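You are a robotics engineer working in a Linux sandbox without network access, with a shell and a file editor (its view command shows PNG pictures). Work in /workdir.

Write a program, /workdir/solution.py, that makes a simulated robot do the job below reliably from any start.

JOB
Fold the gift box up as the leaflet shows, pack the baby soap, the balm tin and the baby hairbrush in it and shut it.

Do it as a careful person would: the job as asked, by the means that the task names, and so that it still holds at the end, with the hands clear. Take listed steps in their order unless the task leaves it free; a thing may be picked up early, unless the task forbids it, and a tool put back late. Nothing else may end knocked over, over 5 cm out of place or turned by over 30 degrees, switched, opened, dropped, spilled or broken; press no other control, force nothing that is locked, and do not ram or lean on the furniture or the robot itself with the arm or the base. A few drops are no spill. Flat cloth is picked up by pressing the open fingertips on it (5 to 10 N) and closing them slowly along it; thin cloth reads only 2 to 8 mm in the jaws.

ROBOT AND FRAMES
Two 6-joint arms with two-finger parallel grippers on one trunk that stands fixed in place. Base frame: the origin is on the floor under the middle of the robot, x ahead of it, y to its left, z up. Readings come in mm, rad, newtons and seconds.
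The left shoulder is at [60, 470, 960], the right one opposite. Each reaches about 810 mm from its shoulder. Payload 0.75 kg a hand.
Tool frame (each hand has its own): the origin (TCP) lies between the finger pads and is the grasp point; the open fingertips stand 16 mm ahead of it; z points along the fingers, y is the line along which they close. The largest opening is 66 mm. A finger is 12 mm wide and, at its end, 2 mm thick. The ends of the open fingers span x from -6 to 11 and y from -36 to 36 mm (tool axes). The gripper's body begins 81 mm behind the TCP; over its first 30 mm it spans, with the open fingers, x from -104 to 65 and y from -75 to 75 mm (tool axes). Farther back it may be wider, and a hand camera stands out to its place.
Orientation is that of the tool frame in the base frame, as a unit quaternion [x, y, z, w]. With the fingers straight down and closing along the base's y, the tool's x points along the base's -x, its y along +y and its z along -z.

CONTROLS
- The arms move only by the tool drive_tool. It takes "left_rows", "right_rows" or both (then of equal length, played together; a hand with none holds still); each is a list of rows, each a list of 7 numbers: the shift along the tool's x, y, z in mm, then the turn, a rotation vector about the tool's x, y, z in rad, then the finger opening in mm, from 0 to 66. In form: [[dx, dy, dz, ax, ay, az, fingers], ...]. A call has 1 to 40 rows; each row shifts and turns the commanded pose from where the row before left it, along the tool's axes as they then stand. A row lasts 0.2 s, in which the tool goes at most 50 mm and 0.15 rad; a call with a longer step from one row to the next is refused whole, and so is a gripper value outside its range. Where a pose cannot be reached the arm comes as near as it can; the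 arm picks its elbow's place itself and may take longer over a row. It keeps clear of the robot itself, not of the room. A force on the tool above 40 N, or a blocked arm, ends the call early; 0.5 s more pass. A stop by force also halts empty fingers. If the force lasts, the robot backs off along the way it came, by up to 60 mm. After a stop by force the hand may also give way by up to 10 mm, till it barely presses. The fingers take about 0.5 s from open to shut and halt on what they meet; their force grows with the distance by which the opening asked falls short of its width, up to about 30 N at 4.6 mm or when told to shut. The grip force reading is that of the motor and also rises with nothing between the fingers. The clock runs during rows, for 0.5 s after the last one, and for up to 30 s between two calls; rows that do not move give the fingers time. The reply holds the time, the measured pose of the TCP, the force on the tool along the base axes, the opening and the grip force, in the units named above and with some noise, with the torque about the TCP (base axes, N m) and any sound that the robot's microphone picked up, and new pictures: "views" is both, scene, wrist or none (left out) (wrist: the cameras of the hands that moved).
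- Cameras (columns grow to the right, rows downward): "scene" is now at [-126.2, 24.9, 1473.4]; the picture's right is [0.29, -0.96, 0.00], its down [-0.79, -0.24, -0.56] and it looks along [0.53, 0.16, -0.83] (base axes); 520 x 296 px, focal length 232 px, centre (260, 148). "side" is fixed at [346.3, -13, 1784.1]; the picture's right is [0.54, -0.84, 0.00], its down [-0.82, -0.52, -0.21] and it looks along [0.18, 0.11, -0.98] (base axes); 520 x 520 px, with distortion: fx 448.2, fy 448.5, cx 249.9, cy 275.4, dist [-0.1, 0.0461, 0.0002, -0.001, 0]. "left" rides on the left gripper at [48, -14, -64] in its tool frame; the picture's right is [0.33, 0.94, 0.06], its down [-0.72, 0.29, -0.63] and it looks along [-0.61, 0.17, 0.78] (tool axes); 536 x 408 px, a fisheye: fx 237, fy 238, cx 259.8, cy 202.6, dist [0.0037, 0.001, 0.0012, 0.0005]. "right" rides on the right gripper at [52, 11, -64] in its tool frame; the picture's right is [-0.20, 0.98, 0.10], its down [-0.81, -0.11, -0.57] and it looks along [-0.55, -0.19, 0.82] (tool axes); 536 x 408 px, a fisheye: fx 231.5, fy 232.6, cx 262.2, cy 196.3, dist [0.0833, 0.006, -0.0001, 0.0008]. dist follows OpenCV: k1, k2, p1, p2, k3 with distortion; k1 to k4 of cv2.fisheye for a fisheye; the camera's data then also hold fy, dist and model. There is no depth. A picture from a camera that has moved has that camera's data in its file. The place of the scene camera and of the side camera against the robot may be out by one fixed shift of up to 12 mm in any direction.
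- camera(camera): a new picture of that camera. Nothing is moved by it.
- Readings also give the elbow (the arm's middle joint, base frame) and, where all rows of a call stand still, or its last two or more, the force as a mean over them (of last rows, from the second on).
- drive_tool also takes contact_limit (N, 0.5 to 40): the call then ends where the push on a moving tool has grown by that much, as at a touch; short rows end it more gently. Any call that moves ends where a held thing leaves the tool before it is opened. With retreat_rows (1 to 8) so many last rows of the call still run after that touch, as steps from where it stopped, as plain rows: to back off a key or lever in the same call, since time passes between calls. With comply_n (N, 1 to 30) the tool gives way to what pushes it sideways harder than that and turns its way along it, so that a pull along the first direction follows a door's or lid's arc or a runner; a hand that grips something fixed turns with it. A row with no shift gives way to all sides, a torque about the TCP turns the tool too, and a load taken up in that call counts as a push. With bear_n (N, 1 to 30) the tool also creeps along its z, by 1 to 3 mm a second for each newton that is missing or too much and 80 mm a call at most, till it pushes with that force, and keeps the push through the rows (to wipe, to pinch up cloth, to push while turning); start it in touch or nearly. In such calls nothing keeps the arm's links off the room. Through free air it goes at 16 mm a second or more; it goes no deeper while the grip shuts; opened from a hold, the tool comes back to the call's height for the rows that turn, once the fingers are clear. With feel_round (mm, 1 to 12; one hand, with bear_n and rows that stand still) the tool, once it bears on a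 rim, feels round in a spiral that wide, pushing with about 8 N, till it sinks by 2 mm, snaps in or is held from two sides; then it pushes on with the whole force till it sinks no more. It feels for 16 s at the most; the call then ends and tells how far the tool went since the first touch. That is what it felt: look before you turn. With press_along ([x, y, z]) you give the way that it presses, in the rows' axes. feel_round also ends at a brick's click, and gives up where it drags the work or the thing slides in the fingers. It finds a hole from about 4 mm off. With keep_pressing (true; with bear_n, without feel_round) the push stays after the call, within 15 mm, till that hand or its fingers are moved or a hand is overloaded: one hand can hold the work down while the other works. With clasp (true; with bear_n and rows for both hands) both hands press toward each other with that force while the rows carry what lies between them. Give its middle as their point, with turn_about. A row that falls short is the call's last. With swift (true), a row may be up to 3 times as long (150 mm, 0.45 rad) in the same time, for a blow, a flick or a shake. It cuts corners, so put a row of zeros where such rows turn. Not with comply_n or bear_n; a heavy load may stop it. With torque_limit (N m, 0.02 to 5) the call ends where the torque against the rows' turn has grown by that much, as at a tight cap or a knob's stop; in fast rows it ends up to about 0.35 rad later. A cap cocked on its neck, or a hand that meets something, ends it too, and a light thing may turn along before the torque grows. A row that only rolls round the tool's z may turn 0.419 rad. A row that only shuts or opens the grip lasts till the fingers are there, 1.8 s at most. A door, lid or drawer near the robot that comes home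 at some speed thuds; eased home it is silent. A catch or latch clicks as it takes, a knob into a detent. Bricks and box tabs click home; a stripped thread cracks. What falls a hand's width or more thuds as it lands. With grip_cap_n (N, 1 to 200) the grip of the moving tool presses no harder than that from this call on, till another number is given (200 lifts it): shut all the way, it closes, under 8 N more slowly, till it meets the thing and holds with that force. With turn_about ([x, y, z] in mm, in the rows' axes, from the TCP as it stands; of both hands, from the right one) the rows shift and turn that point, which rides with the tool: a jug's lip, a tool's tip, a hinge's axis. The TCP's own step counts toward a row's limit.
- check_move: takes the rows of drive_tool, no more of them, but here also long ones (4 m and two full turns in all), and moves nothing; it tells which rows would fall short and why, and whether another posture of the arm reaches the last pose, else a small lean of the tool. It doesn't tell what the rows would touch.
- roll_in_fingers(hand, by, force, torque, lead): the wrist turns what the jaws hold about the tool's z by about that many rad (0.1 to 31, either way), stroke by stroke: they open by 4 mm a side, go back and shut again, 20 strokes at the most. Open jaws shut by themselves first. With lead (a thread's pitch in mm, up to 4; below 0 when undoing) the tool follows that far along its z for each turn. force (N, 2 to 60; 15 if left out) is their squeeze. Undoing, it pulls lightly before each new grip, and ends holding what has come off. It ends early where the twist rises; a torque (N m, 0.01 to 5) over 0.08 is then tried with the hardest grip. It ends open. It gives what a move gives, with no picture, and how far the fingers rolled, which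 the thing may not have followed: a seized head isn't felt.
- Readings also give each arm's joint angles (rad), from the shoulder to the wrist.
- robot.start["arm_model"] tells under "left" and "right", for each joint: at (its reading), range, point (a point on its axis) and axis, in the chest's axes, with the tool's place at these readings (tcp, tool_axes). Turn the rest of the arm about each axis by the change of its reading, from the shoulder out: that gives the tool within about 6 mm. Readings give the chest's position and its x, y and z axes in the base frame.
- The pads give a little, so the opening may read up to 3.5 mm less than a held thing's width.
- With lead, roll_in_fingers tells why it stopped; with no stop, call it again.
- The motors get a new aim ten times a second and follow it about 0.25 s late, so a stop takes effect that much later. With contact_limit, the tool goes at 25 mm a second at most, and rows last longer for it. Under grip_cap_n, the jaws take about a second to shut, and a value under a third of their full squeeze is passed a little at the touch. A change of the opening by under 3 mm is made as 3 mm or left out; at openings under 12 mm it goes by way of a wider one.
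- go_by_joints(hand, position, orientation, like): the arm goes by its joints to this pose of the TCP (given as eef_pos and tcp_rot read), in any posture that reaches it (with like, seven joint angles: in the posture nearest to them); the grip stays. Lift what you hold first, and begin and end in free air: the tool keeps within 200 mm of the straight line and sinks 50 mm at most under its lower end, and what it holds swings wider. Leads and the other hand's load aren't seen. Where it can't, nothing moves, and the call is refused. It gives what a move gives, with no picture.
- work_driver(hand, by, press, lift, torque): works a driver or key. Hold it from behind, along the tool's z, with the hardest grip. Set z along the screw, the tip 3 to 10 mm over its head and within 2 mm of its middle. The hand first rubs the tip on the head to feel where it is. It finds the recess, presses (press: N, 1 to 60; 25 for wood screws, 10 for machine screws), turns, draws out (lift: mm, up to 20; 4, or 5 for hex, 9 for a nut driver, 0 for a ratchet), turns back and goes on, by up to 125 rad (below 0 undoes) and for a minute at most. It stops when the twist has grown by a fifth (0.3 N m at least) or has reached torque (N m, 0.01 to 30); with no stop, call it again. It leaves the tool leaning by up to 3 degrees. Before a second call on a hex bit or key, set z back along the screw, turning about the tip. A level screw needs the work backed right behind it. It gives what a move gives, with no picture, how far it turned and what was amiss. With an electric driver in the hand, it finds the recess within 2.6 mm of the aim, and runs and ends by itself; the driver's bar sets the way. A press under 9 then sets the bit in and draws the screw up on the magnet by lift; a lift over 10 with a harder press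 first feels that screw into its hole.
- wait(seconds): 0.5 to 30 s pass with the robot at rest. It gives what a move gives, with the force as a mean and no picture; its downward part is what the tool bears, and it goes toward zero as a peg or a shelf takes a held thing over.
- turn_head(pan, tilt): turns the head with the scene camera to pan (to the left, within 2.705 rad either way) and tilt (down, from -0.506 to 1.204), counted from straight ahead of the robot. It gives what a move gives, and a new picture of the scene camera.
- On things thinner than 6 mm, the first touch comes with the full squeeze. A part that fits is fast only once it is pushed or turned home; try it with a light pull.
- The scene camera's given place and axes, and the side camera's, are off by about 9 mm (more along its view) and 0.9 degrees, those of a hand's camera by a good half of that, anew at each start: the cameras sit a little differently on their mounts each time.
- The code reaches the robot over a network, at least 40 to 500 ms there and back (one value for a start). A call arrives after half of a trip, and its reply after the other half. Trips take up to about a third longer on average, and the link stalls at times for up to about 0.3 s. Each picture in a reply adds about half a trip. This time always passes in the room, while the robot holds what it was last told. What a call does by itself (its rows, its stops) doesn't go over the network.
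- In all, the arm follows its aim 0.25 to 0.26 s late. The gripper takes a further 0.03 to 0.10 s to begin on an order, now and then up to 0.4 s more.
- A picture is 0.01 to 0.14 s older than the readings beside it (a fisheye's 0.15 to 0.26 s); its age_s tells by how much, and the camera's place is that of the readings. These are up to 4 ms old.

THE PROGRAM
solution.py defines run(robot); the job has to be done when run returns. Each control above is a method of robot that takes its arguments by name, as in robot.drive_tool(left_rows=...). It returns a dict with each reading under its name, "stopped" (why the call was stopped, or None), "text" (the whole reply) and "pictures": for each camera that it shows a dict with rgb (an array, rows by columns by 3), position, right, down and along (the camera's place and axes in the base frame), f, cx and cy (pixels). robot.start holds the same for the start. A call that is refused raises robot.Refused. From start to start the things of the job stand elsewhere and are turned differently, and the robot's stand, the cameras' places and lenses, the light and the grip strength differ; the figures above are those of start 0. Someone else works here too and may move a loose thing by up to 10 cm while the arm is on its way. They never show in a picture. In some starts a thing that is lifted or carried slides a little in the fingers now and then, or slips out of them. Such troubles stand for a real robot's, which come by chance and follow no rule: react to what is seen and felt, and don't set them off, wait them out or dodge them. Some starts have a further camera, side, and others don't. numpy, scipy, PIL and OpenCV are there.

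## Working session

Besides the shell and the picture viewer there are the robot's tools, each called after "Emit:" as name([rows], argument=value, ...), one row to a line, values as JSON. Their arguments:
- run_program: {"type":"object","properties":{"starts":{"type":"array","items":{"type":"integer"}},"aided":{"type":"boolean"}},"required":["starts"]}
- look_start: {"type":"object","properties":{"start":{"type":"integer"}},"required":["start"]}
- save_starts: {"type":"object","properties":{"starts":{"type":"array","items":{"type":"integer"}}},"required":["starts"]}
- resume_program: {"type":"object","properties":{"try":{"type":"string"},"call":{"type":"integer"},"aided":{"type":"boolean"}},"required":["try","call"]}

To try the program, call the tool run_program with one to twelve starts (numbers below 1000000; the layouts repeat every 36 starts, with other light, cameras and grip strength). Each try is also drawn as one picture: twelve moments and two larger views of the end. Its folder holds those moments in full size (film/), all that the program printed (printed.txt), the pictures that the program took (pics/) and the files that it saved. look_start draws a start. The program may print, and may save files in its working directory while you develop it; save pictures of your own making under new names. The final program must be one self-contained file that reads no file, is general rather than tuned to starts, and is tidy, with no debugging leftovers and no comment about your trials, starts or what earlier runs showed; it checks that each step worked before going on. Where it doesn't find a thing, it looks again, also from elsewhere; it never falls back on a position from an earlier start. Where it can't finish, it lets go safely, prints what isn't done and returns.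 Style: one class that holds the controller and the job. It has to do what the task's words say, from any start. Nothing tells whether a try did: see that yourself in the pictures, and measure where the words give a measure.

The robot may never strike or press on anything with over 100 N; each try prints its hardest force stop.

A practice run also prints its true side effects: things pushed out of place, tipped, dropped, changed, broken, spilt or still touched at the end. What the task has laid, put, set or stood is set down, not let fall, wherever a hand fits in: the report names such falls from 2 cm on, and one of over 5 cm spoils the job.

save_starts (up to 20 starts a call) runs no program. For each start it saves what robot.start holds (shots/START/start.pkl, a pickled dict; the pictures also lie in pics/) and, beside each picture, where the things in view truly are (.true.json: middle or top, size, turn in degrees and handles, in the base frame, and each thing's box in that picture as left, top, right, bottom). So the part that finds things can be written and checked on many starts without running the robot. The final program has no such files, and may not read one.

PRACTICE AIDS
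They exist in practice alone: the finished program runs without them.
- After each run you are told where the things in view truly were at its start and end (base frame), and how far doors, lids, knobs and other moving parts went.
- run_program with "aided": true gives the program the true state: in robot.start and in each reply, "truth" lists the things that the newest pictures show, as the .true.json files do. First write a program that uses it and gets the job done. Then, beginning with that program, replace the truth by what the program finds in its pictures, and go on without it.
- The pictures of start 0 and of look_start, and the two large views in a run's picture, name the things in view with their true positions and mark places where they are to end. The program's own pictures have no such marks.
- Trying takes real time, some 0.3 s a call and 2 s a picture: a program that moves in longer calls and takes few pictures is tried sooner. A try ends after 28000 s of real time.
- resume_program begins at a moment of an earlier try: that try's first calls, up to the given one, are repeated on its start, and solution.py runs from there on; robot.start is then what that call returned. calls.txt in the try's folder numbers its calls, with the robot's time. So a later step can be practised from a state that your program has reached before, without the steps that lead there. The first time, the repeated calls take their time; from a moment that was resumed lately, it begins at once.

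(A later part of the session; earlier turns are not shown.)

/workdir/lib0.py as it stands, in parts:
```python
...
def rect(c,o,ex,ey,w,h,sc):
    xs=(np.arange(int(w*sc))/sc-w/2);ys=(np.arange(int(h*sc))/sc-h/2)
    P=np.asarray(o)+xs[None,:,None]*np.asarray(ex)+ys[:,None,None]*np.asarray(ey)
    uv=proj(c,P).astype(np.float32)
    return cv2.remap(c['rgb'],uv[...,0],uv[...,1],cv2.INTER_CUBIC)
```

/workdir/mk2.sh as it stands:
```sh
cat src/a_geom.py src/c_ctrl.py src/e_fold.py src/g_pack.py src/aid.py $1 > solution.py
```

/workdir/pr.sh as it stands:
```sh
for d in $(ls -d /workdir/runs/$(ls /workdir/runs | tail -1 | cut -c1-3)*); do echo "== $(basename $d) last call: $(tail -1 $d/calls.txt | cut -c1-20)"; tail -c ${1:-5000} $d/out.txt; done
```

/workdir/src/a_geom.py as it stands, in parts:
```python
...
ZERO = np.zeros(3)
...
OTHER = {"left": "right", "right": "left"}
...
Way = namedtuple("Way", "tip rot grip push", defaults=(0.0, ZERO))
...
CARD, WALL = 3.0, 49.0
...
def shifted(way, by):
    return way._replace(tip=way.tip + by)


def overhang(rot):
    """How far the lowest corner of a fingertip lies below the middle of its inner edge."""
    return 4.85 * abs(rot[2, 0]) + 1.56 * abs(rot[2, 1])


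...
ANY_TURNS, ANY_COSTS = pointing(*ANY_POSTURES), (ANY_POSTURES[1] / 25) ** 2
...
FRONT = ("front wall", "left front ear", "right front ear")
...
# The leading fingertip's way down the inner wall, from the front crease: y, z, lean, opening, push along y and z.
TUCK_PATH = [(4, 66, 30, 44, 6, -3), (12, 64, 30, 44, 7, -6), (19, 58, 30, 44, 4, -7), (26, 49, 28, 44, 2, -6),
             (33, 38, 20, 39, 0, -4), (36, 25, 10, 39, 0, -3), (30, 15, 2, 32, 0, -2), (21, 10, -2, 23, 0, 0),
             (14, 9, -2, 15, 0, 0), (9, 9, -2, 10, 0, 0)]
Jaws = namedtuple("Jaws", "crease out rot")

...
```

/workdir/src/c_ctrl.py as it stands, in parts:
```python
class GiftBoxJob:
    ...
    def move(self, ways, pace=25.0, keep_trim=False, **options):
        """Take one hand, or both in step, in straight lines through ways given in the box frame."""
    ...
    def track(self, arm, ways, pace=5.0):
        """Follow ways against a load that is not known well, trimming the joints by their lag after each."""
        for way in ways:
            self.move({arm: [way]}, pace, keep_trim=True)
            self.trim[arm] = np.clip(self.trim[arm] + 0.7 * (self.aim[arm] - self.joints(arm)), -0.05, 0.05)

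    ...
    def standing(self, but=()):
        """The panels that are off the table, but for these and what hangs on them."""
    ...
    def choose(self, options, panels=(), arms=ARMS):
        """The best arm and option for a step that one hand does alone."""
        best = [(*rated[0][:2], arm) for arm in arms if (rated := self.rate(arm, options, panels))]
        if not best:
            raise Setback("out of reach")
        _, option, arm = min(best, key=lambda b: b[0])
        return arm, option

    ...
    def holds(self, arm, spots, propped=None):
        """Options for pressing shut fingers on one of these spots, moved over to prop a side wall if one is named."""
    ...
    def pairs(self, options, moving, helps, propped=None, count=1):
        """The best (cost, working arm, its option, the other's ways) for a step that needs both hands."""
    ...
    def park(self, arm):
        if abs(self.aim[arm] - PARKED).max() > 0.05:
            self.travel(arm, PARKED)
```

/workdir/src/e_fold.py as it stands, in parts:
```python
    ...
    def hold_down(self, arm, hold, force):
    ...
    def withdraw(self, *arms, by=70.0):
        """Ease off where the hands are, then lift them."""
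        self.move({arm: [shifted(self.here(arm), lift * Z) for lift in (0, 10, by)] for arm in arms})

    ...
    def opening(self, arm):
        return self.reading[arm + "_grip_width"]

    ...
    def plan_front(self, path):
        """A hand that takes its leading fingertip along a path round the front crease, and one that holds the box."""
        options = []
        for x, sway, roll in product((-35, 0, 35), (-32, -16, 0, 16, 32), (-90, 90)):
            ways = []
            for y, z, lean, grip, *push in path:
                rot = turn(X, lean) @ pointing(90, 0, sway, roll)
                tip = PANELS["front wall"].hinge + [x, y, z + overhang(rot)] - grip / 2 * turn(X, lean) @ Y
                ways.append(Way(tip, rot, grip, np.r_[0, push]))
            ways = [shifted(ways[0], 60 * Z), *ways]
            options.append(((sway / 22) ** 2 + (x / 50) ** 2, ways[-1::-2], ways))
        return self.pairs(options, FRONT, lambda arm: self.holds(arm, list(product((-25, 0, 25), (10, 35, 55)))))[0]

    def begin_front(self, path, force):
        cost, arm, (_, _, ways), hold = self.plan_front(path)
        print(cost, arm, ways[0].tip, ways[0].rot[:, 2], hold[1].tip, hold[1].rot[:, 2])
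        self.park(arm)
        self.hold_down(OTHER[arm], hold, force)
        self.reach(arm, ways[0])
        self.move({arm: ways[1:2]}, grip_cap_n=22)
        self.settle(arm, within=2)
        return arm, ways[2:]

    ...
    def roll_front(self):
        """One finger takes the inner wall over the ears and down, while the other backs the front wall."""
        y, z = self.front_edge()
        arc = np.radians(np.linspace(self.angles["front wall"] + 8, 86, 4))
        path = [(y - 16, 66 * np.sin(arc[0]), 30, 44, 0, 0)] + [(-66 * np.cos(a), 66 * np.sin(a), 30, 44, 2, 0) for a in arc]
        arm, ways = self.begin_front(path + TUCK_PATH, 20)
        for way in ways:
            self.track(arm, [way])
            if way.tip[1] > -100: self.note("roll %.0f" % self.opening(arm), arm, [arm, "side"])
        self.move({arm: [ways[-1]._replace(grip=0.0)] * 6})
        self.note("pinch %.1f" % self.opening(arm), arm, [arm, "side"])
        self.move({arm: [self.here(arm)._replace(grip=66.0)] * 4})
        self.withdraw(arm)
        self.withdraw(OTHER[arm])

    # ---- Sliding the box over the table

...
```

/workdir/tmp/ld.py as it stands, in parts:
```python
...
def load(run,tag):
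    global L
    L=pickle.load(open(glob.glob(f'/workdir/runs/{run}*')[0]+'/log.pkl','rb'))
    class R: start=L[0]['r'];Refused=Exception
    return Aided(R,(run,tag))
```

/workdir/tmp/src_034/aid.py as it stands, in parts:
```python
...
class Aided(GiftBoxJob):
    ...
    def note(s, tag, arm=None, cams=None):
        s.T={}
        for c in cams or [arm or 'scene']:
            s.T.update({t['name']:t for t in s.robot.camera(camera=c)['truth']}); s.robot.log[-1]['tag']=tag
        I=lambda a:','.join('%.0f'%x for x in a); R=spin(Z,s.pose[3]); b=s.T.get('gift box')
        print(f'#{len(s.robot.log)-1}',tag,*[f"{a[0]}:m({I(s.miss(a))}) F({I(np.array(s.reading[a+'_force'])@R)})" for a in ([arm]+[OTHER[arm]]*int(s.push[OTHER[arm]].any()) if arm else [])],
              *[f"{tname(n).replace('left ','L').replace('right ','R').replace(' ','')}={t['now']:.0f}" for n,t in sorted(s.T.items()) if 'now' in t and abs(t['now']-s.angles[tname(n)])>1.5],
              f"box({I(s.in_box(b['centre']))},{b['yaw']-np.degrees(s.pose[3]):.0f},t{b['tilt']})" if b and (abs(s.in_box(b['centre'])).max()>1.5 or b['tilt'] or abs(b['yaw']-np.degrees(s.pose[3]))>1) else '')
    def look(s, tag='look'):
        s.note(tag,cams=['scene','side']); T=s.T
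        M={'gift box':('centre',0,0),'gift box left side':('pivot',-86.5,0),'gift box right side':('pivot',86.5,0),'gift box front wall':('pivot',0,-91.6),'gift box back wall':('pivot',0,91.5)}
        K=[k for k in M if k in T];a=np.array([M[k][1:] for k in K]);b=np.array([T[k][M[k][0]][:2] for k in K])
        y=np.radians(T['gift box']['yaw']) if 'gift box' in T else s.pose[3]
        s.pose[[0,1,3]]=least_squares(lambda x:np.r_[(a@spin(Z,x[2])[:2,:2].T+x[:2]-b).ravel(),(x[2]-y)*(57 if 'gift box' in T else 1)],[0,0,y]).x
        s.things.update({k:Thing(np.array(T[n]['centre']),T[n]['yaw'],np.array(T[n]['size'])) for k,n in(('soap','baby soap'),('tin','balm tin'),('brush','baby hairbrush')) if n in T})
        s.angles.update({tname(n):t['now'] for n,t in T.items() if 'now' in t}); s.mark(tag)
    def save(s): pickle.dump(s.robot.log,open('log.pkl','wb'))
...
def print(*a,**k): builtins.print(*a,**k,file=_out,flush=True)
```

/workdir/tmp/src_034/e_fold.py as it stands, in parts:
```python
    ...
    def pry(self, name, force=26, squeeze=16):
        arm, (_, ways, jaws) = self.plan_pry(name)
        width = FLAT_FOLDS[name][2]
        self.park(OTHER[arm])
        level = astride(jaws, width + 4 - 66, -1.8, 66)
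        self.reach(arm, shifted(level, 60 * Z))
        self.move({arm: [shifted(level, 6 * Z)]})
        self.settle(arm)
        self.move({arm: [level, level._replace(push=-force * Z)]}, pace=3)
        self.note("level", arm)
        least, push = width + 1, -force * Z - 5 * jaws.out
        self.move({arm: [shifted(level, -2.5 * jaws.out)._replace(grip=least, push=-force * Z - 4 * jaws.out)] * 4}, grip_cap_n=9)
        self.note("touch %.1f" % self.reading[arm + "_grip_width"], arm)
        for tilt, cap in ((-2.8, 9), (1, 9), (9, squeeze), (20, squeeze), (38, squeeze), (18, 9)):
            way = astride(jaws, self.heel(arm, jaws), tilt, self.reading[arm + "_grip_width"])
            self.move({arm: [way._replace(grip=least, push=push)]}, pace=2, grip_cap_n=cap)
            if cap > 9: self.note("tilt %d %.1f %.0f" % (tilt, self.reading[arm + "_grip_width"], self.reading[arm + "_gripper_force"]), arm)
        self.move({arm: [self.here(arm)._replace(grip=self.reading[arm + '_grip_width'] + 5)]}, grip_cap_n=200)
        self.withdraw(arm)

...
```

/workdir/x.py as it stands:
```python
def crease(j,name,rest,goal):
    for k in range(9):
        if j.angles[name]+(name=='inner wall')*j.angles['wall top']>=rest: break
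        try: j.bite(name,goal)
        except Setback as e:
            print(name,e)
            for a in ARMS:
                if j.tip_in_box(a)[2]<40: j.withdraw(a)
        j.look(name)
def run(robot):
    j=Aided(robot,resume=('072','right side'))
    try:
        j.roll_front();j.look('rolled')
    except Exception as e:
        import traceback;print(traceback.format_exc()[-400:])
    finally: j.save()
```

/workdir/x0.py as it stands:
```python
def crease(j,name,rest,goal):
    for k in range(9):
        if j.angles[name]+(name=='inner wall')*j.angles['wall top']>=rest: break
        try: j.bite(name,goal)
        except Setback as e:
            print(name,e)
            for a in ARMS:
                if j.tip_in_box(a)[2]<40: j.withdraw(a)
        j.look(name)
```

```bash
cd /workdir && sh pr.sh 1700
```

```text
== 075_start32 last call: 482 951.9 s camera
6.044494341695149 right [   0.   -180.25  104.3 ] [ 0.    0.5  -0.87] [ 0.   55.    3.12] [-0.04 -0.36 -0.93]
#17 roll 43 r:m(-3,-1,-3) F(-4,-8,7) l:m(-0,2,0) F(-0,1,19) frontwall=91 innerwall=37 Lfrontear=101 Rfrontear=101 walltop=15 
#20 roll 43 r:m(-2,-3,-2) F(-6,-8,8) l:m(-0,2,0) F(1,1,19) frontwall=91 innerwall=38 Lfrontear=104 walltop=40 
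#23 roll 44 r:m(2,1,0) F(-4,-4,5) l:m(-0,2,0) F(0,1,20) frontwall=91 innerwall=37 Lfrontear=102 walltop=60 
#26 roll 39 r:m(4,-1,3) F(-3,-2,5) l:m(-0,2,0) F(-0,1,21) frontwall=91 innerwall=37 Lfrontear=96 walltop=74 
#29 roll 39 r:m(1,1,2) F(-2,-2,4) l:m(-0,2,0) F(-1,1,21) frontwall=90 innerwall=36 walltop=91 
#32 roll 30 r:m(3,1,5) F(-4,-4,5) l:m(-0,2,0) F(0,-1,20) frontwall=90 innerwall=45 walltop=98 
#36 roll 22 r:m(3,2,6) F(-3,-3,13) l:m(-0,2,-1) F(-2,2,20) frontwall=90 innerwall=59 walltop=98 
#39 roll 21 r:m(3,4,7) F(7,7,7) l:m(-0,2,-0) F(-2,2,21) frontwall=89 innerwall=63 walltop=97 
#42 roll 21 r:m(2,6,7) F(6,6,7) l:m(-0,2,-0) F(-2,2,20) frontwall=89 innerwall=67 walltop=94 
#45 pinch 20.0 r:m(2,6,8) F(1,2,-1) l:m(-0,2,-0) F(-1,2,20) frontwall=89 innerwall=69 walltop=92 
#50 rolled frontwall=52 innerwall=38 walltop=57 
```

```bash
cd /workdir && export OMP_NUM_THREADS=1
python3 - <<'E'
s=open('src/a_geom.py').read()
a=s.index("TUCK_PATH =");b=s.index("Jaws =")
s=s[:a]+'''TUCK_PATH = [(4, 66, 30, 44, 6, -3), (12, 64, 30, 44, 7, -6), (19, 58, 30, 44, 4, -7), (26, 49, 28, 44, 2, -6),
             (33, 38, 20, 39, 0, -4), (36, 25, 10, 39, 0, -3), (33, 14, 2, 35, 0, -3), (30, 4, -3, 32, 0, -3),
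             (29, 3, -3, 30, 0, -1)]
'''+s[b:]
open('src/a_geom.py','w').write(s)
s=open('src/e_fold.py').read()
s=s.replace('''        self.move({arm: [ways[-1]._replace(grip=0.0)] * 6})
        self.note("pinch %.1f" % self.opening(arm), arm, [arm, "side"])
''','''        for grip in (19, 13, 7, 0):
            way = shifted(ways[-1], (max(grip + 4, 9) - ways[-1].grip) / 2 * Y)
            self.move({arm: [way._replace(grip=grip, push=ZERO)] * 3})
            self.note("pinch %.1f" % self.opening(arm), arm, [arm, "side"])
''')
s=s.replace("grip_cap_n=22","grip_cap_n=200").replace("way.tip[1] > -100","way.tip[2] < 30")
open('src/e_fold.py','w').write(s)
E
sh mk2.sh x.py
```

```text
(no output)
```

Emit:
resume_program(try="072_start32", call=432, aided=true)

```text
start 32: the program ran to its end; ended at 954 s after 46 calls; force stops 0; side effects: gift box is still touched; gift box lid is still touched; gift box does not stay where it was left; picture: runs/076_start32/film.png
truly, at the start (base frame, mm): gift box middle [457.0, 95.0, 740.0], turned 14.0 degrees; baby soap middle [346.0, -157.0, 750.0], turned 79.0 degrees; gift box inside top [457.0, 97.0, 741.0], turned 14.0 degrees; balm tin middle [319.0, -75.0, 748.0], turned 162.0 degrees; baby hairbrush middle [639.0, -236.0, 748.0], turned 158.0 degrees; gift box left side middle [349.0, 68.0, 740.0], turned to 0.0 degrees (shut 90.0, open 0.0); gift box left back ear middle [322.0, 181.0, 740.0], turned to 0.0 degrees (shut 90.0, open 0.0); gift box left front ear middle [378.0, -46.0, 740.0], turned to -0.0 degrees (shut 90.0, open 0.0); gift box inner wall middle [498.0, -72.0, 740.0], turned to 0.0 degrees (shut 90.0, open 0.0); gift box back wall middle [429.0, 208.0, 740.0], turned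 to -0.0 degrees (shut 90.0, open 0.0); gift box front wall middle [485.0, -18.0, 740.0], turned to -0.0 degrees (shut 90.0, open 0.0); gift box wall top middle [492.0, -45.0, 740.0], turned to -0.0 degrees (shut 90.0, open 0.0); gift box right side middle [565.0, 122.0, 740.0], turned to 0.0 degrees (shut 90.0, open 0.0); gift box left lid wing middle [304.0, 294.0, 740.0], turned to 0.0 degrees (shut 90.0, open 0.0); gift box lid middle [402.0, 315.0, 740.0], turned to 0.0 degrees (shut 90.0, open 0.0); gift box right back ear middle [537.0, 234.0, 740.0], turned to 0.0 degrees (shut 90.0, open 0.0)
truly, at the end (base frame, mm): gift box middle [418.0, 41.0, 802.0], turned 4.0 degrees; baby soap middle [379.0, -303.0, 750.0], turned 14.0 degrees; gift box inside top [418.0, 42.0, 804.0], turned 4.0 degrees; balm tin middle [487.0, -310.0, 748.0], turned 103.0 degrees; baby hairbrush middle [639.0, -236.0, 748.0], turned 158.0 degrees; gift box inner wall middle [427.0, -45.0, 825.0], turned to 108.4 degrees (shut 90.0, open 0.0); gift box front wall middle [427.0, -52.0, 822.0], turned to 89.8 degrees (shut 90.0, open 0.0); gift box wall top middle [431.0, -50.0, 847.0], turned to 69.6 degrees (shut 90.0, open 0.0); gift box back wall middle [410.0, 156.0, 808.0], turned to -2.3 degrees (shut 90.0, open 0.0); gift box left front ear middle [371.0, -53.0, 829.0], turned to 89.6 degrees (shut 90.0, open 0.0); gift box right back ear middle [473.0, 133.0, 822.0], turned to 87.6 degrees (shut 90.0, open 0.0); gift box left back ear middle [358.0, 127.0, 840.0], turned to 82.4 degrees (shut 90.0, open 0.0); gift box right side middle [506.0, 46.0, 814.0], turned to 91.5 degrees (shut 90.0, open 0.0); gift box left side middle [337.0, 33.0, 840.0], turned to 91.5 degrees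 (shut 90.0, open 0.0); gift box lid middle [402.0, 267.0, 808.0], turned to -1.0 degrees (shut 90.0, open 0.0); gift box right lid wing middle [502.0, 278.0, 793.0], turned to 0.0 degrees (shut 90.0, open 0.0)
truly, parts that move: gift box left side turns from 90 (shut) to 0 (open) degrees: 0 at the start, 0 to 91.9 on the way, 91.5 at the end; gift box left back ear turns from 90 (shut) to 0 (open) degrees: 0 at the start, 0 to 82.5 on the way, 82.4 at the end; gift box left front ear turns from 90 (shut) to 0 (open) degrees: -0 at the start, -0 to 103.3 on the way, 89.6 at the end; gift box inner wall turns from 90 (shut) to 0 (open) degrees: 0 at the start, 0 to 109 on the way, 108.4 at the end; gift box back wall turns from 90 (shut) to 0 (open) degrees: -0 at the start, -2.3 to -0 on the way, -2.3 at the end; gift box front wall turns from 90 (shut) to 0 (open) degrees: -0 at the start, -0 to 91.1 on the way, 89.8 at the end; gift box wall top turns from 90 (shut) to 0 (open) degrees: -0 at the start, -0 to 97.6 on the way, 69.6 at the end; gift box right side turns from 90 (shut) to 0 (open) degrees: 0 at the start, 0 to 91.9 on the way, 91.5 at the end
```

```bash
cd /workdir && sh pr.sh 1700
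```

```text
== 076_start32 last call: 478 953.7 s camera
7.855378565409527 right [   0.   -180.25  104.3 ] [ 0.    0.5  -0.87] [ 0.   55.    3.81] [-0.   -0.78 -0.62]
#19 roll 39 r:m(4,0,2) F(-2,-2,4) l:m(-0,1,-0) F(-2,2,24) frontwall=90 innerwall=37 walltop=91 
#22 roll 35 r:m(1,1,2) F(-3,-1,4) l:m(-0,1,-0) F(-2,2,24) frontwall=88 innerwall=44 walltop=98 
#25 roll 33 r:m(-2,0,-2) F(1,1,1) l:m(-0,1,-0) F(-1,4,23) frontwall=88 innerwall=55 walltop=97 
#28 roll 29 r:m(-1,-0,-2) F(-1,-2,2) l:m(-0,1,-1) F(-1,1,22) frontwall=89 innerwall=58 walltop=97 
#31 pinch 20.0 r:m(-1,-1,-2) F(2,1,0) l:m(-0,1,-1) F(-1,2,25) frontwall=89 innerwall=88 walltop=80 
#35 pinch 12.7 r:m(-1,-1,-1) F(2,2,0) l:m(1,2,-1) F(-1,-0,22) frontwall=90 innerwall=109 walltop=70 
#38 pinch 8.9 r:m(-0,1,-1) F(5,4,-0) l:m(1,2,-1) F(-2,1,24) frontwall=90 innerwall=109 walltop=71 
#41 pinch 8.9 r:m(-0,1,-1) F(6,6,-1) l:m(1,2,-1) F(-2,1,24) frontwall=90 innerwall=109 walltop=71 
#46 rolled backwall=-2 frontwall=90 innerwall=108 walltop=70 box(0,2,63,0,t9)
```

```bash
cd /workdir
python3 - <<'E'
import pickle,cv2,numpy as np
L=pickle.load(open('/workdir/runs/076_start32/log.pkl','rb'))
I=[]
for i,e in enumerate(L):
    for c,p in e['r'].get('pictures',{}).items():
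        if (c=='right' and i in(21,27,34,40)) or i>=45: I.append(cv2.resize((255*(p['rgb'][::-1,::-1,::-1]/255.)**.55).astype(np.uint8),(536,408)))
cv2.imwrite('tmp/a.png',np.vstack([np.hstack(I[:3]),np.hstack(I[3:6])]))
print(L[39]['r']['text'])
E
```

```text
clock: 944.1
left_eef_pos: [422.6, 110.4, 754.5]
left_tcp_rot: [0.074, 0.899, -0.423, 0.083]
left_force: [-2.5, 0.6, 23.9]
left_mean force: [-1.93, 0.61, 24.8]
left_wrist_torque: [0.55, 0.13, 0.11]
left_grip_width: 0.0
left_gripper_force: 15.1
left_joint angles: [0.536, 0.754, 0.0, 1.852, 1.702, 0.677, -1.138]
left_elbow: [274.1, 343.0, 1137.9]
right_eef_pos: [424.5, -34.5, 760.0]
right_tcp_rot: [-0.046, 0.998, -0.018, 0.044]
right_force: [5.7, 6.6, -1.0]
right_mean force: [5.33, 6.13, -0.91]
right_wrist_torque: [0.05, 0.07, 0.01]
right_grip_width: 8.9
right_gripper_force: 12.2
right_joint angles: [0.906, 0.997, 0.0, 0.965, -0.098, 1.152, 0.85]
right_elbow: [234.9, -246.1, 1072.9]
right joints allow a turn about the tool's z of: [2.094, -3.84]
chest position: [-0.4, -0.2, 959.9]
chest axes: [[1.0, 0.0, 0.0003], [0.0, 1.0, 0.0001], [-0.0003, -0.0001, 1.0]]
head pan, tilt: [-0.211, 0.984]
```

View /workdir/tmp/a.png

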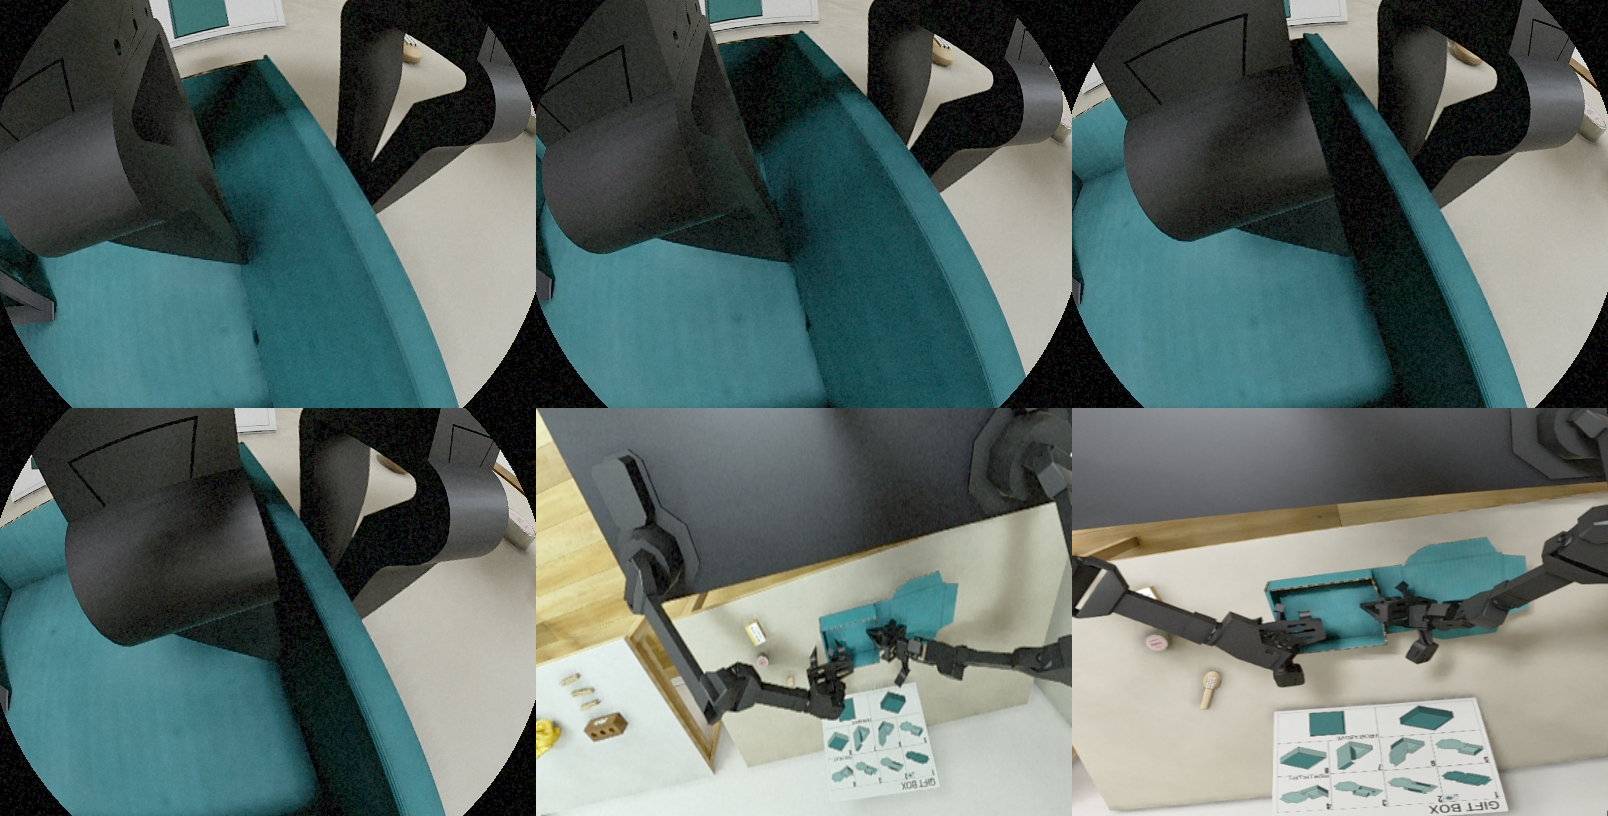

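```bash
cd /workdir && export OMP_NUM_THREADS=1 && cat lib0.py | head -40; cat tmp/ba2.py; cat tmp/ba.py
```

```text
import numpy as np, cv2
from scipy.spatial.transform import Rotation as Rot, Slerp
def proj(c,P):
    P=np.asarray(P,float); d=P-np.asarray(c['position'])
    x=d@np.asarray(c['right']);y=d@np.asarray(c['down']);z=d@np.asarray(c['along'])
    f=c['f'];fy=c.get('fy',f)
    if c.get('model')=='fisheye':
        r=np.hypot(x,y)+1e-9; th=np.arctan2(r,z);k=c['dist']
        td=th*(1+k[0]*th**2+k[1]*th**4+k[2]*th**6+k[3]*th**8)
        u,v=td*x/r,td*y/r
    else:
        u,v=x/z,y/z
        if 'dist' in c:
            k1,k2,p1,p2,k3=c['dist'];r2=u*u+v*v;s=1+k1*r2+k2*r2**2+k3*r2**3
            u,v=u*s+2*p1*u*v+p2*(r2+2*u*u),v*s+p1*(r2+2*v*v)+2*p2*u*v
    return np.stack([c['cx']+f*u,c['cy']+fy*v],-1)
def rect(c,o,ex,ey,w,h,sc):
    xs=(np.arange(int(w*sc))/sc-w/2);ys=(np.arange(int(h*sc))/sc-h/2)
    P=np.asarray(o)+xs[None,:,None]*np.asarray(ex)+ys[:,None,None]*np.asarray(ey)
    uv=proj(c,P).astype(np.float32)
    return cv2.remap(c['rgb'],uv[...,0],uv[...,1],cv2.INTER_CUBIC)
import sys,pickle
for f in('dev','kin','vis'): exec(open(f+'.py').read())
out=pickle.load(open('tmp/ba.pkl','rb'))
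def grav(h,q):
    p,R,P,Ax=fk(h,q,True)
    ms=[(0.8,P[1]+(P[2]-P[1])*0.7,1),(0.73,(P[2]+P[3])/2,2),(0.75,p+R@[-20,0,-115],5)]
    return np.array([sum(Ax[j]@np.cross((c-P[j])/1000,[0,0,-9.8*m]) for m,c,k in ms if j<=k) for j in range(6)])
G={'off':(6,3),'mp':(3,4),'mr':(3,.4),'base':(3,10),'tilt':(2,1),'sag':(6,.5),'lash':(6,.5),'len':(3,3),'gain':(6,2),'sin':(12,1),'tA':(3,10),'tB':(3,10),'tC':(3,10),'tD':(3,10),'rD':(2,2),'rB':(2,2),'poff':(5,3)}
def fit(h,V,use):
    def un(x):
        d={k:np.zeros(n) for k,(n,s) in G.items()};i=0
        for k in use: d[k]=x[i:i+G[k][0]];i+=G[k][0]
        return d
    sig=np.concatenate([[G[k][1]]*G[k][0] for k in use])
    def err(x):
        d=un(x);E=[]
        for c in V:
            q=c['q']
            dq=d['off']+d['sag']*c['tau']+d['lash']*np.sign(c['qc']-q)+d['gain']*(q-V[0]['q'])+d['sin'][:6]*np.sin(q)+d['sin'][6:]*np.cos(q)
            p,R,P,Ax=fk(h,q+np.radians(dq),True)
            p=p+d['len'][0]*unit(P[2]-P[1])+d['len'][1]*unit(P[3]-P[2])+d['len'][2]*Ax[1]
            fr=lambda y,z:np.c_[np.cross(y,z),y,z]
            g=SIGN[h];p=p+fr(Ax[1],Z)@d['tA']+fr(Ax[2],g*Ax[3])@d['tB']+fr(Ax[4],g*Ax[3])@d['tC']+fr(Ax[4],g*Ax[5])@d['tD']+np.radians(d['poff'])@np.cross(Ax[:5],p-P[:5])
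            R=expm(np.radians(d['rD'][0]*np.cross(Ax[4],Ax[5])+d['rD'][1]*np.cross(Ax[4],Ax[3])+d['rB'][0]*np.cross(Ax[2],Ax[3])+d['rB'][1]*np.cross(Ax[0],Ax[1])))@R
            T=expm(np.radians([*d['tilt'],0]));p=P[0]+T@(p-P[0])+d['base'];R=T@R
            E.append(np.r_[p+R@(c['mp']+d['mp'])-c['fp'],np.degrees(rv(R@expm(np.radians(d['mr']))@c['mR']@c['fR'].T))])
        return np.array(E)
    W=np.array([c['W'] for c in V])
    r=least_squares(lambda x:np.r_[np.einsum('nij,nj->ni',W,err(x)).ravel(),x/sig],np.zeros(len(sig)))
    return r.cost,un(r.x),err(r.x)
for run,(pose,VV) in out.items():
  for h in H:
    V=[c for c in VV[h] if len(c['m'][0])>60]
    for c in V:
        c['tau']=grav(h,c['q']);C=np.linalg.inv(c['J'].T@c['J'])*1+np.diag([.3]*3+[.05]*3)**2;c['W']=np.linalg.cholesky(np.linalg.inv(C)).T
    b=['off','mp','mr']+sys.argv[1:]
    c,d,e=fit(h,V,b);print(run,h,len(V),round(c),e.std(0),{k:d[k] for k in b})
    print('     ',{k:round(fit(h,V,b+[k])[0]) for k in G if k not in b})
import sys,pickle
for f in('dev','kin','vis'): exec(open(f+'.py').read())
def truepose(L):
    T={}
    for e in L:
        for t in e['r'].get('truth') or []: T[t['name']]=t
    M={'':(0,0),' left side':(-111,0),' right side':(111,0),' front wall':(0,-116.3),' inner wall':(0,-171.7),' wall top':(0,-144.2),' back wall':(0,116.1),' lid':(0,227.2),' lid flap':(0,333.5),' left lid wing':(-101,230.4),' right lid wing':(101,230.4),' left front ear':(-111,-117.7),' right front ear':(111,-117.7),' left back ear':(-111,115.6),' right back ear':(111,115.6)}
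    K=[k for k in M if 'gift box'+k in T];a=np.array([M[k] for k in K]);b=np.array([T['gift box'+k]['centre'][:2] for k in K])
    x=least_squares(lambda x:(a@rz(x[2])[:2,:2].T+x[:2]-b).ravel(),[0,0,0]).x
    return np.array([x[0],x[1],(T['gift box']['centre'][2]+sum(T['gift box']['foot_top_z']))/3,x[2]])
def load(run):
    L=pickle.load(open(f'runs/{run}/log.pkl','rb'));V={h:[] for h in H}
    for e in L:
        for h in H:
            if h in e['r'].get('pictures',{}):
                c=prepare(e['r']['pictures'][h]);r=e['last'];c['q']=joints(r,h)
                c['tp']=np.array(r[h+'_eef_pos']);c['tR']=Rot.from_quat(r[h+'_tcp_rot']).as_matrix();c['g']=r[h+'_grip_width']
                c['qc']=ik(h,e['cmd'][h][0],e['cmd'][h][1],c['q'])
                V[h].append(c)
    for h in H:
        mR=Rot.from_matrix([c['tR'].T@c['R'] for c in V[h]]).mean().as_matrix();mp=np.mean([c['tR'].T@(c['p']-c['tp']) for c in V[h]],0)
        for c in V[h]:
            c['mR'],c['mp']=mR,mp;c['q']=ik(h,c['tp'],c['R']@mR.T,c['q'])
    return L,V
if __name__=='__main__':
  out={}
  for run in sys.argv[1:]:
    L,V=load(run);pose=truepose(L);A,B=edge_ends(pose,{})
    for h in H:
        def cam(c,x):
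            p,R=fk(h,c['q']+np.radians(x[:6]));return p+R@(c['mp']+x[6:9]),R@expm(np.radians(x[9:12]))@c['mR']
        x=np.zeros(12);sig=np.r_[[3]*6,[3]*3,[.4]*3]
        for gate in (80,60,40,25,15,10,6):
            M=[match(c,*cam(c,x),A,B,gate) for c in V[h]]
            r=least_squares(lambda x:np.concatenate([edge_residual(c,*cam(c,x),A,B,m) for c,m in zip(V[h],M)]+[x/sig]),x,loss='cauchy',f_scale=gate/6);x=r.x
        print(run,h,x,len(r.fun),np.median(abs(r.fun)).round(2))
        for c in V[h]:
            p,R=cam(c,x);y=np.zeros(6)
            for gate in (12,8,5):
                m=match(c,p+y[:3],expm(np.radians(y[3:]))@R,A,B,gate)
                r=least_squares(lambda y:np.r_[edge_residual(c,p+y[:3],expm(np.radians(y[3:]))@R,A,B,m),y[:3]/10,y[3:]/3],y,loss='cauchy',f_scale=.7);y=r.x
            c['fp'],c['fR'],c['m'],c['J']=p+y[:3],expm(np.radians(y[3:]))@R,m,r.jac;c['y']=y;c['res']=np.median(abs(r.fun))
        print('   free',np.std([c['y'] for c in V[h]],0),np.mean([c['res'] for c in V[h]]).round(2))
    out[run]=(pose,V)
  pickle.dump(out,open('tmp/ba.pkl','wb'))
```

```bash
cd /workdir && export OMP_NUM_THREADS=1 && python3 - <<'E'
import pickle
from lib0 import *
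out=pickle.load(open('tmp/ba.pkl','rb'))
I=[]
for run,(pose,V) in out.items():
    R=Rot.from_rotvec([0,0,pose[3]]).as_matrix();o=pose[:3]+R@[0,-88,0.5]
    C=[c for h in V for c in V[h]]
    def sc(c):
        d=(o-c['fp'])@c['fR'];return np.linalg.norm(d)+1000*(d[2]/np.linalg.norm(d)<.8)
    c=min(C,key=sc);print(sc(c))
    c=dict(c,position=c['fp'],right=c['fR'][:,0],down=c['fR'][:,1],along=c['fR'][:,2])
    im=rect(c,o,R[:,0],-R[:,1],220,40,6)
    im=(255*(im[:,:,::-1]/255.)**.6).astype(np.uint8).copy()
    for y in(-91.6,-88.2,-84.8): cv2.line(im,(620,int((20-(y+88))*6)),(700,int((20-(y+88))*6)),(0,0,255),1)
    I.append(im)
cv2.imwrite('tmp/a.png',np.vstack(I))
E
```

```text
211.42935081932072
200.0223381659773
154.10843355849616
```

View /workdir/tmp/a.png

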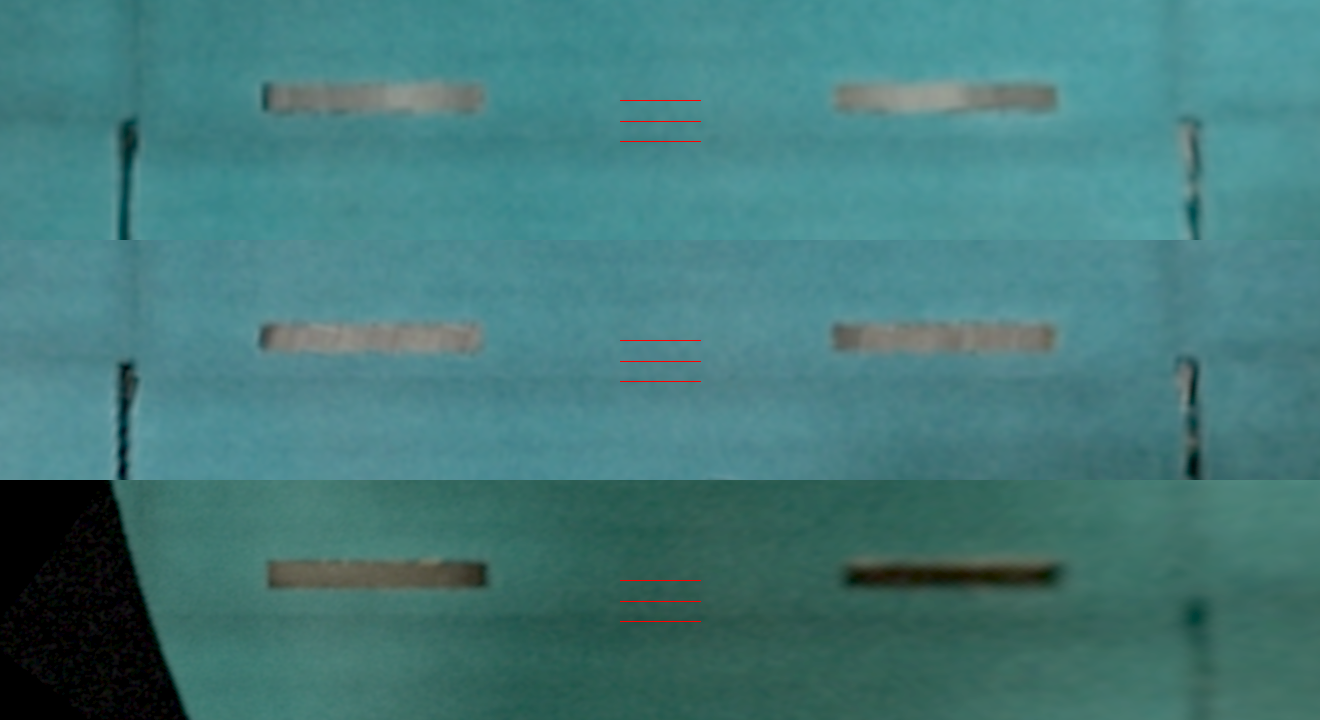

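```bash
cd /workdir && python3 - <<'E'
import pickle,collections
L=pickle.load(open('/workdir/runs/076_start32/log.pkl','rb'))
C=collections.defaultdict(list)
for i,e in enumerate(L):
    for l in e['r']['text'].split('\n'): C[l.split(':')[0][:40]].append((i,l))
    for k in e['r']: C['key '+k].append((i,str(e['r'][k])[:100]))
for k,v in C.items():
    if len(v)<8: print(k,[(i,l[:150]) for i,l in v])
for i in (34,35,41,46):
  for t in L[i]['r']['truth']:
    if t['name'] in('gift box inner wall','gift box wall top','gift box front wall'): print(i,{k:v for k,v in t.items() if k in('name','centre','now','pivot','size','foot_top_z')})
E
cat runs/076_start32/printed.txt | head; tail -22 runs/076_start32/calls.txt | cut -c1-160
```

```text
key arm_model [(0, "{'left': {'at': [0.94911, 0.49131, 0.0, 0.98855, 0.00244, 1.68162, 0.94352], 'range': [[-3.05433, 3.")]
left joints allow a turn about the tool' [(1, "left joints allow a turn about the tool's z of: [2.094, -3.84]"), (2, "left joints allow a turn about the tool's z of: [1.92, -4.189]"), (3, "left joints allow a turn about the tool's z of: [1.92, -4.189]"), (4, "left joints allow a turn about the tool's z of: [1.92, -4.189]"), (5, "left joints allow a turn about the tool's z of: [1.92, -4.189]"), (33, "left joints allow a turn about the tool's z of: [1.92, -4.189]"), (44, "left joints allow a turn about the tool's z of: [2.094, -3.84]")]
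key left joints allow a turn about the tool's z of [(1, '[2.094, -3.84]'), (2, '[1.92, -4.189]'), (3, '[1.92, -4.189]'), (4, '[1.92, -4.189]'), (5, '[1.92, -4.189]'), (33, '[1.92, -4.189]'), (44, '[2.094, -3.84]')]
stopped in row 4 (right hand) [(32, 'stopped in row 4 (right hand): the held thing left the tool; the commanded pose is now the measured one')]
key stopped in row 4 (right hand) [(32, 'the held thing left the tool; the commanded pose is now the measured one')]
34 {'name': 'gift box front wall', 'centre': [426.0, -52.0, 764.0], 'pivot': [426.0, -52.0, 740.0], 'now': 89.8}
34 {'name': 'gift box inner wall', 'centre': [425.0, -45.0, 767.0], 'pivot': [425.0, -46.0, 791.0], 'now': 108.8}
34 {'name': 'gift box wall top', 'centre': [426.0, -49.0, 790.0], 'pivot': [426.0, -52.0, 789.0], 'now': 69.5}
35 {'name': 'gift box front wall', 'centre': [426.0, -52.0, 764.0], 'pivot': [426.0, -52.0, 740.0], 'now': 89.8}
35 {'name': 'gift box inner wall', 'centre': [425.0, -45.0, 767.0], 'pivot': [425.0, -46.0, 791.0], 'now': 108.8}
35 {'name': 'gift box wall top', 'centre': [426.0, -49.0, 790.0], 'pivot': [426.0, -52.0, 789.0], 'now': 69.5}
41 {'name': 'gift box front wall', 'centre': [426.0, -52.0, 764.0], 'pivot': [426.0, -52.0, 740.0], 'now': 90.2}
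41 {'name': 'gift box inner wall', 'centre': [425.0, -45.0, 767.0], 'pivot': [425.0, -45.0, 791.0], 'now': 108.8}
41 {'name': 'gift box wall top', 'centre': [426.0, -48.0, 790.0], 'pivot': [426.0, -52.0, 789.0], 'now': 71.3}
46 {'name': 'gift box front wall', 'centre': [427.0, -52.0, 822.0], 'pivot': [424.0, -51.0, 798.0], 'now': 89.8}
46 {'name': 'gift box inner wall', 'centre': [427.0, -45.0, 825.0], 'pivot': [431.0, -47.0, 849.0], 'now': 108.4}
46 {'name': 'gift box wall top', 'centre': [431.0, -50.0, 847.0], 'pivot': [431.0, -53.0, 846.0], 'now': 69.6}
457 928.7 s camera
458 930.3 s drive_tool
459 930.7 s camera
460 931.3 s camera
461 933.4 s drive_tool
462 933.8 s camera
463 934.3 s camera
464 936.7 s drive_tool
465 938.0 s drive_tool
466 938.4 s camera
467 938.9 s camera
468 941.0 s drive_tool
469 941.4 s camera
470 942.0 s camera
471 944.1 s drive_tool
472 944.5 s camera
473 945.0 s camera
474 947.3 s drive_tool
475 949.6 s drive_tool
476 952.7 s drive_tool
477 953.1 s camera
478 953.7 s camera
```

```bash
cd /workdir && export OMP_NUM_THREADS=1 && python3 - <<'E'
s=open('src/e_fold.py').read()
s=s.replace("        return self.pairs(options, FRONT, lambda arm: self.holds(arm, list(product((-25, 0, 25), (10, 35, 55)))))[0]",
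"""        spots = list(product((-45, -25, 0, 25, 45), (10, 35, 55)))
        return self.pairs(options, FRONT, lambda arm: [h for h in self.holds(arm, spots) if h[1][0].rot[2, 2] < -0.78])[0]""")
s=s.replace("path + TUCK_PATH, 20)","path + TUCK_PATH, 17)")
s=s.replace('''            if way.tip[2] < 30: self.note("roll %.0f" % self.opening(arm), arm, [arm, "side"])\n''','')
s=s.replace('''    # ---- Sliding''','''    def press_front(self, x):
        """Press the rolled wall's crest, so that its tabs go into their slots."""
        options = []
        for rot, cost in zip(ANY_TURNS, ANY_COSTS):
            if abs(rot[1, 0]) > 0.85 and abs(rot[2, 0]) < 0.1:
                down = Way(np.array([x, -86, WALL + 3 + overhang(rot)]), rot)
                options.append((cost, [shifted(down, 45 * Z), down], None))
        arm, (_, (above, down), _) = self.choose(options, self.standing(but=FRONT))
        self.park(OTHER[arm])
        self.hold_down(arm, (above, down), 5)
        for force in (5, 12, 19, 26, 33):
            self.move({arm: [down._replace(push=-force * Z)]})
            self.note("press", arm, [arm, "side"])
        self.withdraw(arm)

    # ---- Sliding''')
open('src/e_fold.py','w').write(s)
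E
cat x0.py - > x.py <<'E'
def run(robot):
    j=Aided(robot,resume=('072','right side'))
    try:
        j.roll_front();j.look('rolled')
        j.press_front(0);j.look('pressed')
    except Exception as e:
        import traceback;print(traceback.format_exc()[-400:])
    finally: j.save()
E
sh mk2.sh x.py
```

```text
(no output)
```

Emit:
resume_program(try="072_start32", call=432, aided=true)

```text
start 32: the program ran to its end; ended at 975 s after 59 calls; force stops 0; side effects: none; picture: runs/077_start32/film.png
truly, at the start (base frame, mm): gift box middle [457.0, 95.0, 740.0], turned 14.0 degrees; baby soap middle [346.0, -157.0, 750.0], turned 79.0 degrees; gift box inside top [457.0, 97.0, 741.0], turned 14.0 degrees; balm tin middle [319.0, -75.0, 748.0], turned 162.0 degrees; baby hairbrush middle [639.0, -236.0, 748.0], turned 158.0 degrees; gift box left side middle [349.0, 68.0, 740.0], turned to 0.0 degrees (shut 90.0, open 0.0); gift box left back ear middle [322.0, 181.0, 740.0], turned to 0.0 degrees (shut 90.0, open 0.0); gift box left front ear middle [378.0, -46.0, 740.0], turned to -0.0 degrees (shut 90.0, open 0.0); gift box inner wall middle [498.0, -72.0, 740.0], turned to 0.0 degrees (shut 90.0, open 0.0); gift box back wall middle [429.0, 208.0, 740.0], turned to -0.0 degrees (shut 90.0, open 0.0); gift box front wall middle [485.0, -18.0, 740.0], turned to -0.0 degrees (shut 90.0, open 0.0); gift box wall top middle [492.0, -45.0, 740.0], turned to -0.0 degrees (shut 90.0, open 0.0); gift box right side middle [565.0, 122.0, 740.0], turned to 0.0 degrees (shut 90.0, open 0.0); gift box left lid wing middle [304.0, 294.0, 740.0], turned to 0.0 degrees (shut 90.0, open 0.0); gift box lid middle [402.0, 315.0, 740.0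], turned to 0.0 degrees (shut 90.0, open 0.0); gift box right back ear middle [537.0, 234.0, 740.0], turned to 0.0 degrees (shut 90.0, open 0.0)
truly, at the end (base frame, mm): gift box middle [419.0, 40.0, 740.0], turned 4.0 degrees; baby soap middle [379.0, -303.0, 750.0], turned 14.0 degrees; gift box inside top [419.0, 41.0, 741.0], turned 4.0 degrees; balm tin middle [487.0, -310.0, 748.0], turned 103.0 degrees; baby hairbrush middle [639.0, -236.0, 748.0], turned 158.0 degrees; gift box wall top middle [425.0, -49.0, 790.0], turned to 70.2 degrees (shut 90.0, open 0.0); gift box inner wall middle [425.0, -44.0, 767.0], turned to 106.8 degrees (shut 90.0, open 0.0); gift box front wall middle [426.0, -52.0, 764.0], turned to 89.6 degrees (shut 90.0, open 0.0); gift box left front ear middle [369.0, -53.0, 763.0], turned to 89.6 degrees (shut 90.0, open 0.0); gift box right side middle [505.0, 46.0, 764.0], turned to 91.5 degrees (shut 90.0, open 0.0); gift box left side middle [334.0, 33.0, 764.0], turned to 91.5 degrees (shut 90.0, open 0.0); gift box right back ear middle [471.0, 133.0, 763.0], turned to 87.6 degrees (shut 90.0, open 0.0); gift box left back ear middle [354.0, 127.0, 763.0], turned to 82.4 degrees (shut 90.0, open 0.0); gift box back wall middle [411.0, 155.0, 740.0], turned to -0.1 degrees (shut 90.0, open 0.0); gift box lid middle [403.0, 266.0, 740.0], turned to 0.1 degrees (shut 90.0, open 0.0); gift box right lid wing middle [504.0, 277.0, 740.0], turned to 0.0 degrees (shut 90.0, open 0.0)
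truly, parts that move: gift box left side turns from 90 (shut) to 0 (open) degrees: 0 at the start, 0 to 91.9 on the way, 91.5 at the end; gift box left back ear turns from 90 (shut) to 0 (open) degrees: 0 at the start, 0 to 82.5 on the way, 82.4 at the end; gift box left front ear turns from 90 (shut) to 0 (open) degrees: -0 at the start, -0 to 102.8 on the way, 89.6 at the end; gift box inner wall turns from 90 (shut) to 0 (open) degrees: 0 at the start, 0 to 109.6 on the way, 106.8 at the end; gift box back wall turns from 90 (shut) to 0 (open) degrees: -0 at the start, -0.1 to -0 on the way, -0.1 at the end; gift box front wall turns from 90 (shut) to 0 (open) degrees: -0 at the start, -0 to 91 on the way, 89.6 at the end; gift box wall top turns from 90 (shut) to 0 (open) degrees: -0 at the start, -0 to 97.5 on the way, 70.2 at the end; gift box right side turns from 90 (shut) to 0 (open) degrees: 0 at the start, 0 to 91.9 on the way, 91.5 at the end
```

```bash
cd /workdir && sh pr.sh 2200
```

```text
== 077_start32 last call: 491 974.3 s camera
8.044973949785712 right [   0.   -180.25  104.3 ] [ 0.    0.5  -0.87] [ 0.   55.    3.12] [-0.04 -0.36 -0.93]
#22 pinch 20.0 r:m(1,-1,1) F(0,0,-4) l:m(0,1,1) F(1,-1,17) frontwall=89 innerwall=88 walltop=80 
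#26 pinch 13.0 r:m(1,-2,-1) F(2,2,0) l:m(0,1,0) F(-1,1,18) frontwall=90 innerwall=108 walltop=70 box(2,1,0,0,t0)
#29 pinch 8.6 r:m(1,1,-0) F(5,6,-1) l:m(0,1,0) F(-0,1,18) frontwall=90 innerwall=110 walltop=71 box(2,1,0,0,t0)
#32 pinch 8.6 r:m(1,1,-1) F(6,6,-2) l:m(0,1,0) F(-0,1,17) frontwall=90 innerwall=109 walltop=71 
#37 rolled frontwall=90 innerwall=108 walltop=70 
#44 press r:m(-2,-0,-1) F(-3,-3,16) 
#47 press r:m(-1,-1,-0) F(1,1,13) 
#50 press r:m(-1,-1,-1) F(2,1,18) 
#53 press r:m(-1,-1,-1) F(-1,-1,21) 
#56 press r:m(-1,-1,-1) F(2,2,33) innerwall=106 
#59 pressed 
```

```bash
cd /workdir
python3 - <<'E'
import pickle,collections,glob,re
C=collections.defaultdict(list)
for f in sorted(glob.glob('/workdir/runs/*/log.pkl')):
    for i,e in enumerate(pickle.load(open(f,'rb'))):
        for l in (e['r'].get('text') or '').split('\n'): C[re.sub(r'[-\d.]+|left|right','',l.split(':')[0])[:40]].append((f[14:17],i,l))
for k,v in C.items(): print(len(v),v[-1][0],v[-1][1],v[-1][2][:110])
E
```

```text
4861 077 57 clock: 973.3
9722 077 57 right_eef_pos: [424.3, -31.8, 878.3]
9722 077 57 right_tcp_rot: [0.738, -0.673, 0.023, -0.037]
9722 077 57 right_force: [0.2, 0.9, -1.2]
9722 077 57 right_wrist_torque: [0.08, -0.02, 0.0]
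9722 077 57 right_grip_width: 0.0
9722 077 57 right_gripper_force: 22.7
9722 077 57 right_joint angles: [0.895, 0.815, 0.0, 0.906, -0.054, 1.351, -0.759]
9722 077 57 right_elbow: [222.0, -267.9, 1121.9]
4861 077 57 chest position: [-0.1, -0.1, 959.9]
4861 077 57 chest axes: [[1.0, 0.0, 0.0], [0.0, 1.0, 0.0], [0.0, 0.0, 1.0]]
4861 077 57 head pan, tilt: [-0.211, 0.984]
4927 077 57 right joints allow a turn about the tool's z of: [3.665, -2.269]
5790 077 57 right_mean force: [0.38, 0.43, -1.28]
1962 077 59 taken
7 069 27 left hand out of reach, approached as far as the arm can: row 10 (row 10: the arm would meet the other arm; sh
639 071 23 stops so far: 1, the hardest at 42 N
30 077 23 stopped in row 4 (right hand): the held thing left the tool; the commanded pose is now the measured one
```

```bash
cd /workdir && export OMP_NUM_THREADS=1 && cat x0.py - > x.py <<'E'
def run(robot):
    j=Aided(robot,resume=('077','rolled'))
    def ang(t):
        j.note(t,'right',['right','side']);a=[j.T['gift box '+n]['now'] for n in('front wall','wall top','inner wall')];c=np.radians(np.cumsum(a));print('    ',a,-91.6-np.cos(c)@[49.1,6.8,49],np.sin(c)@[49.1,6.8,49])
    try:
        path=[(22,42,0,0,0,0)]+[(y,z,0,0,-2,0) for y,z in((10,42),(4,42),(-2,42),(-8,41),(-14,39),(-20,37))]
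        arm,ways=j.begin_front(path,14)
        for w in ways: j.track(arm,[w]);ang('pull')
        j.withdraw(arm);j.withdraw(OTHER[arm]);ang('end')
    except Exception as e:
        import traceback;print(traceback.format_exc()[-400:])
    finally: j.save()
E
sh mk2.sh x.py
```

```text
(no output)
```

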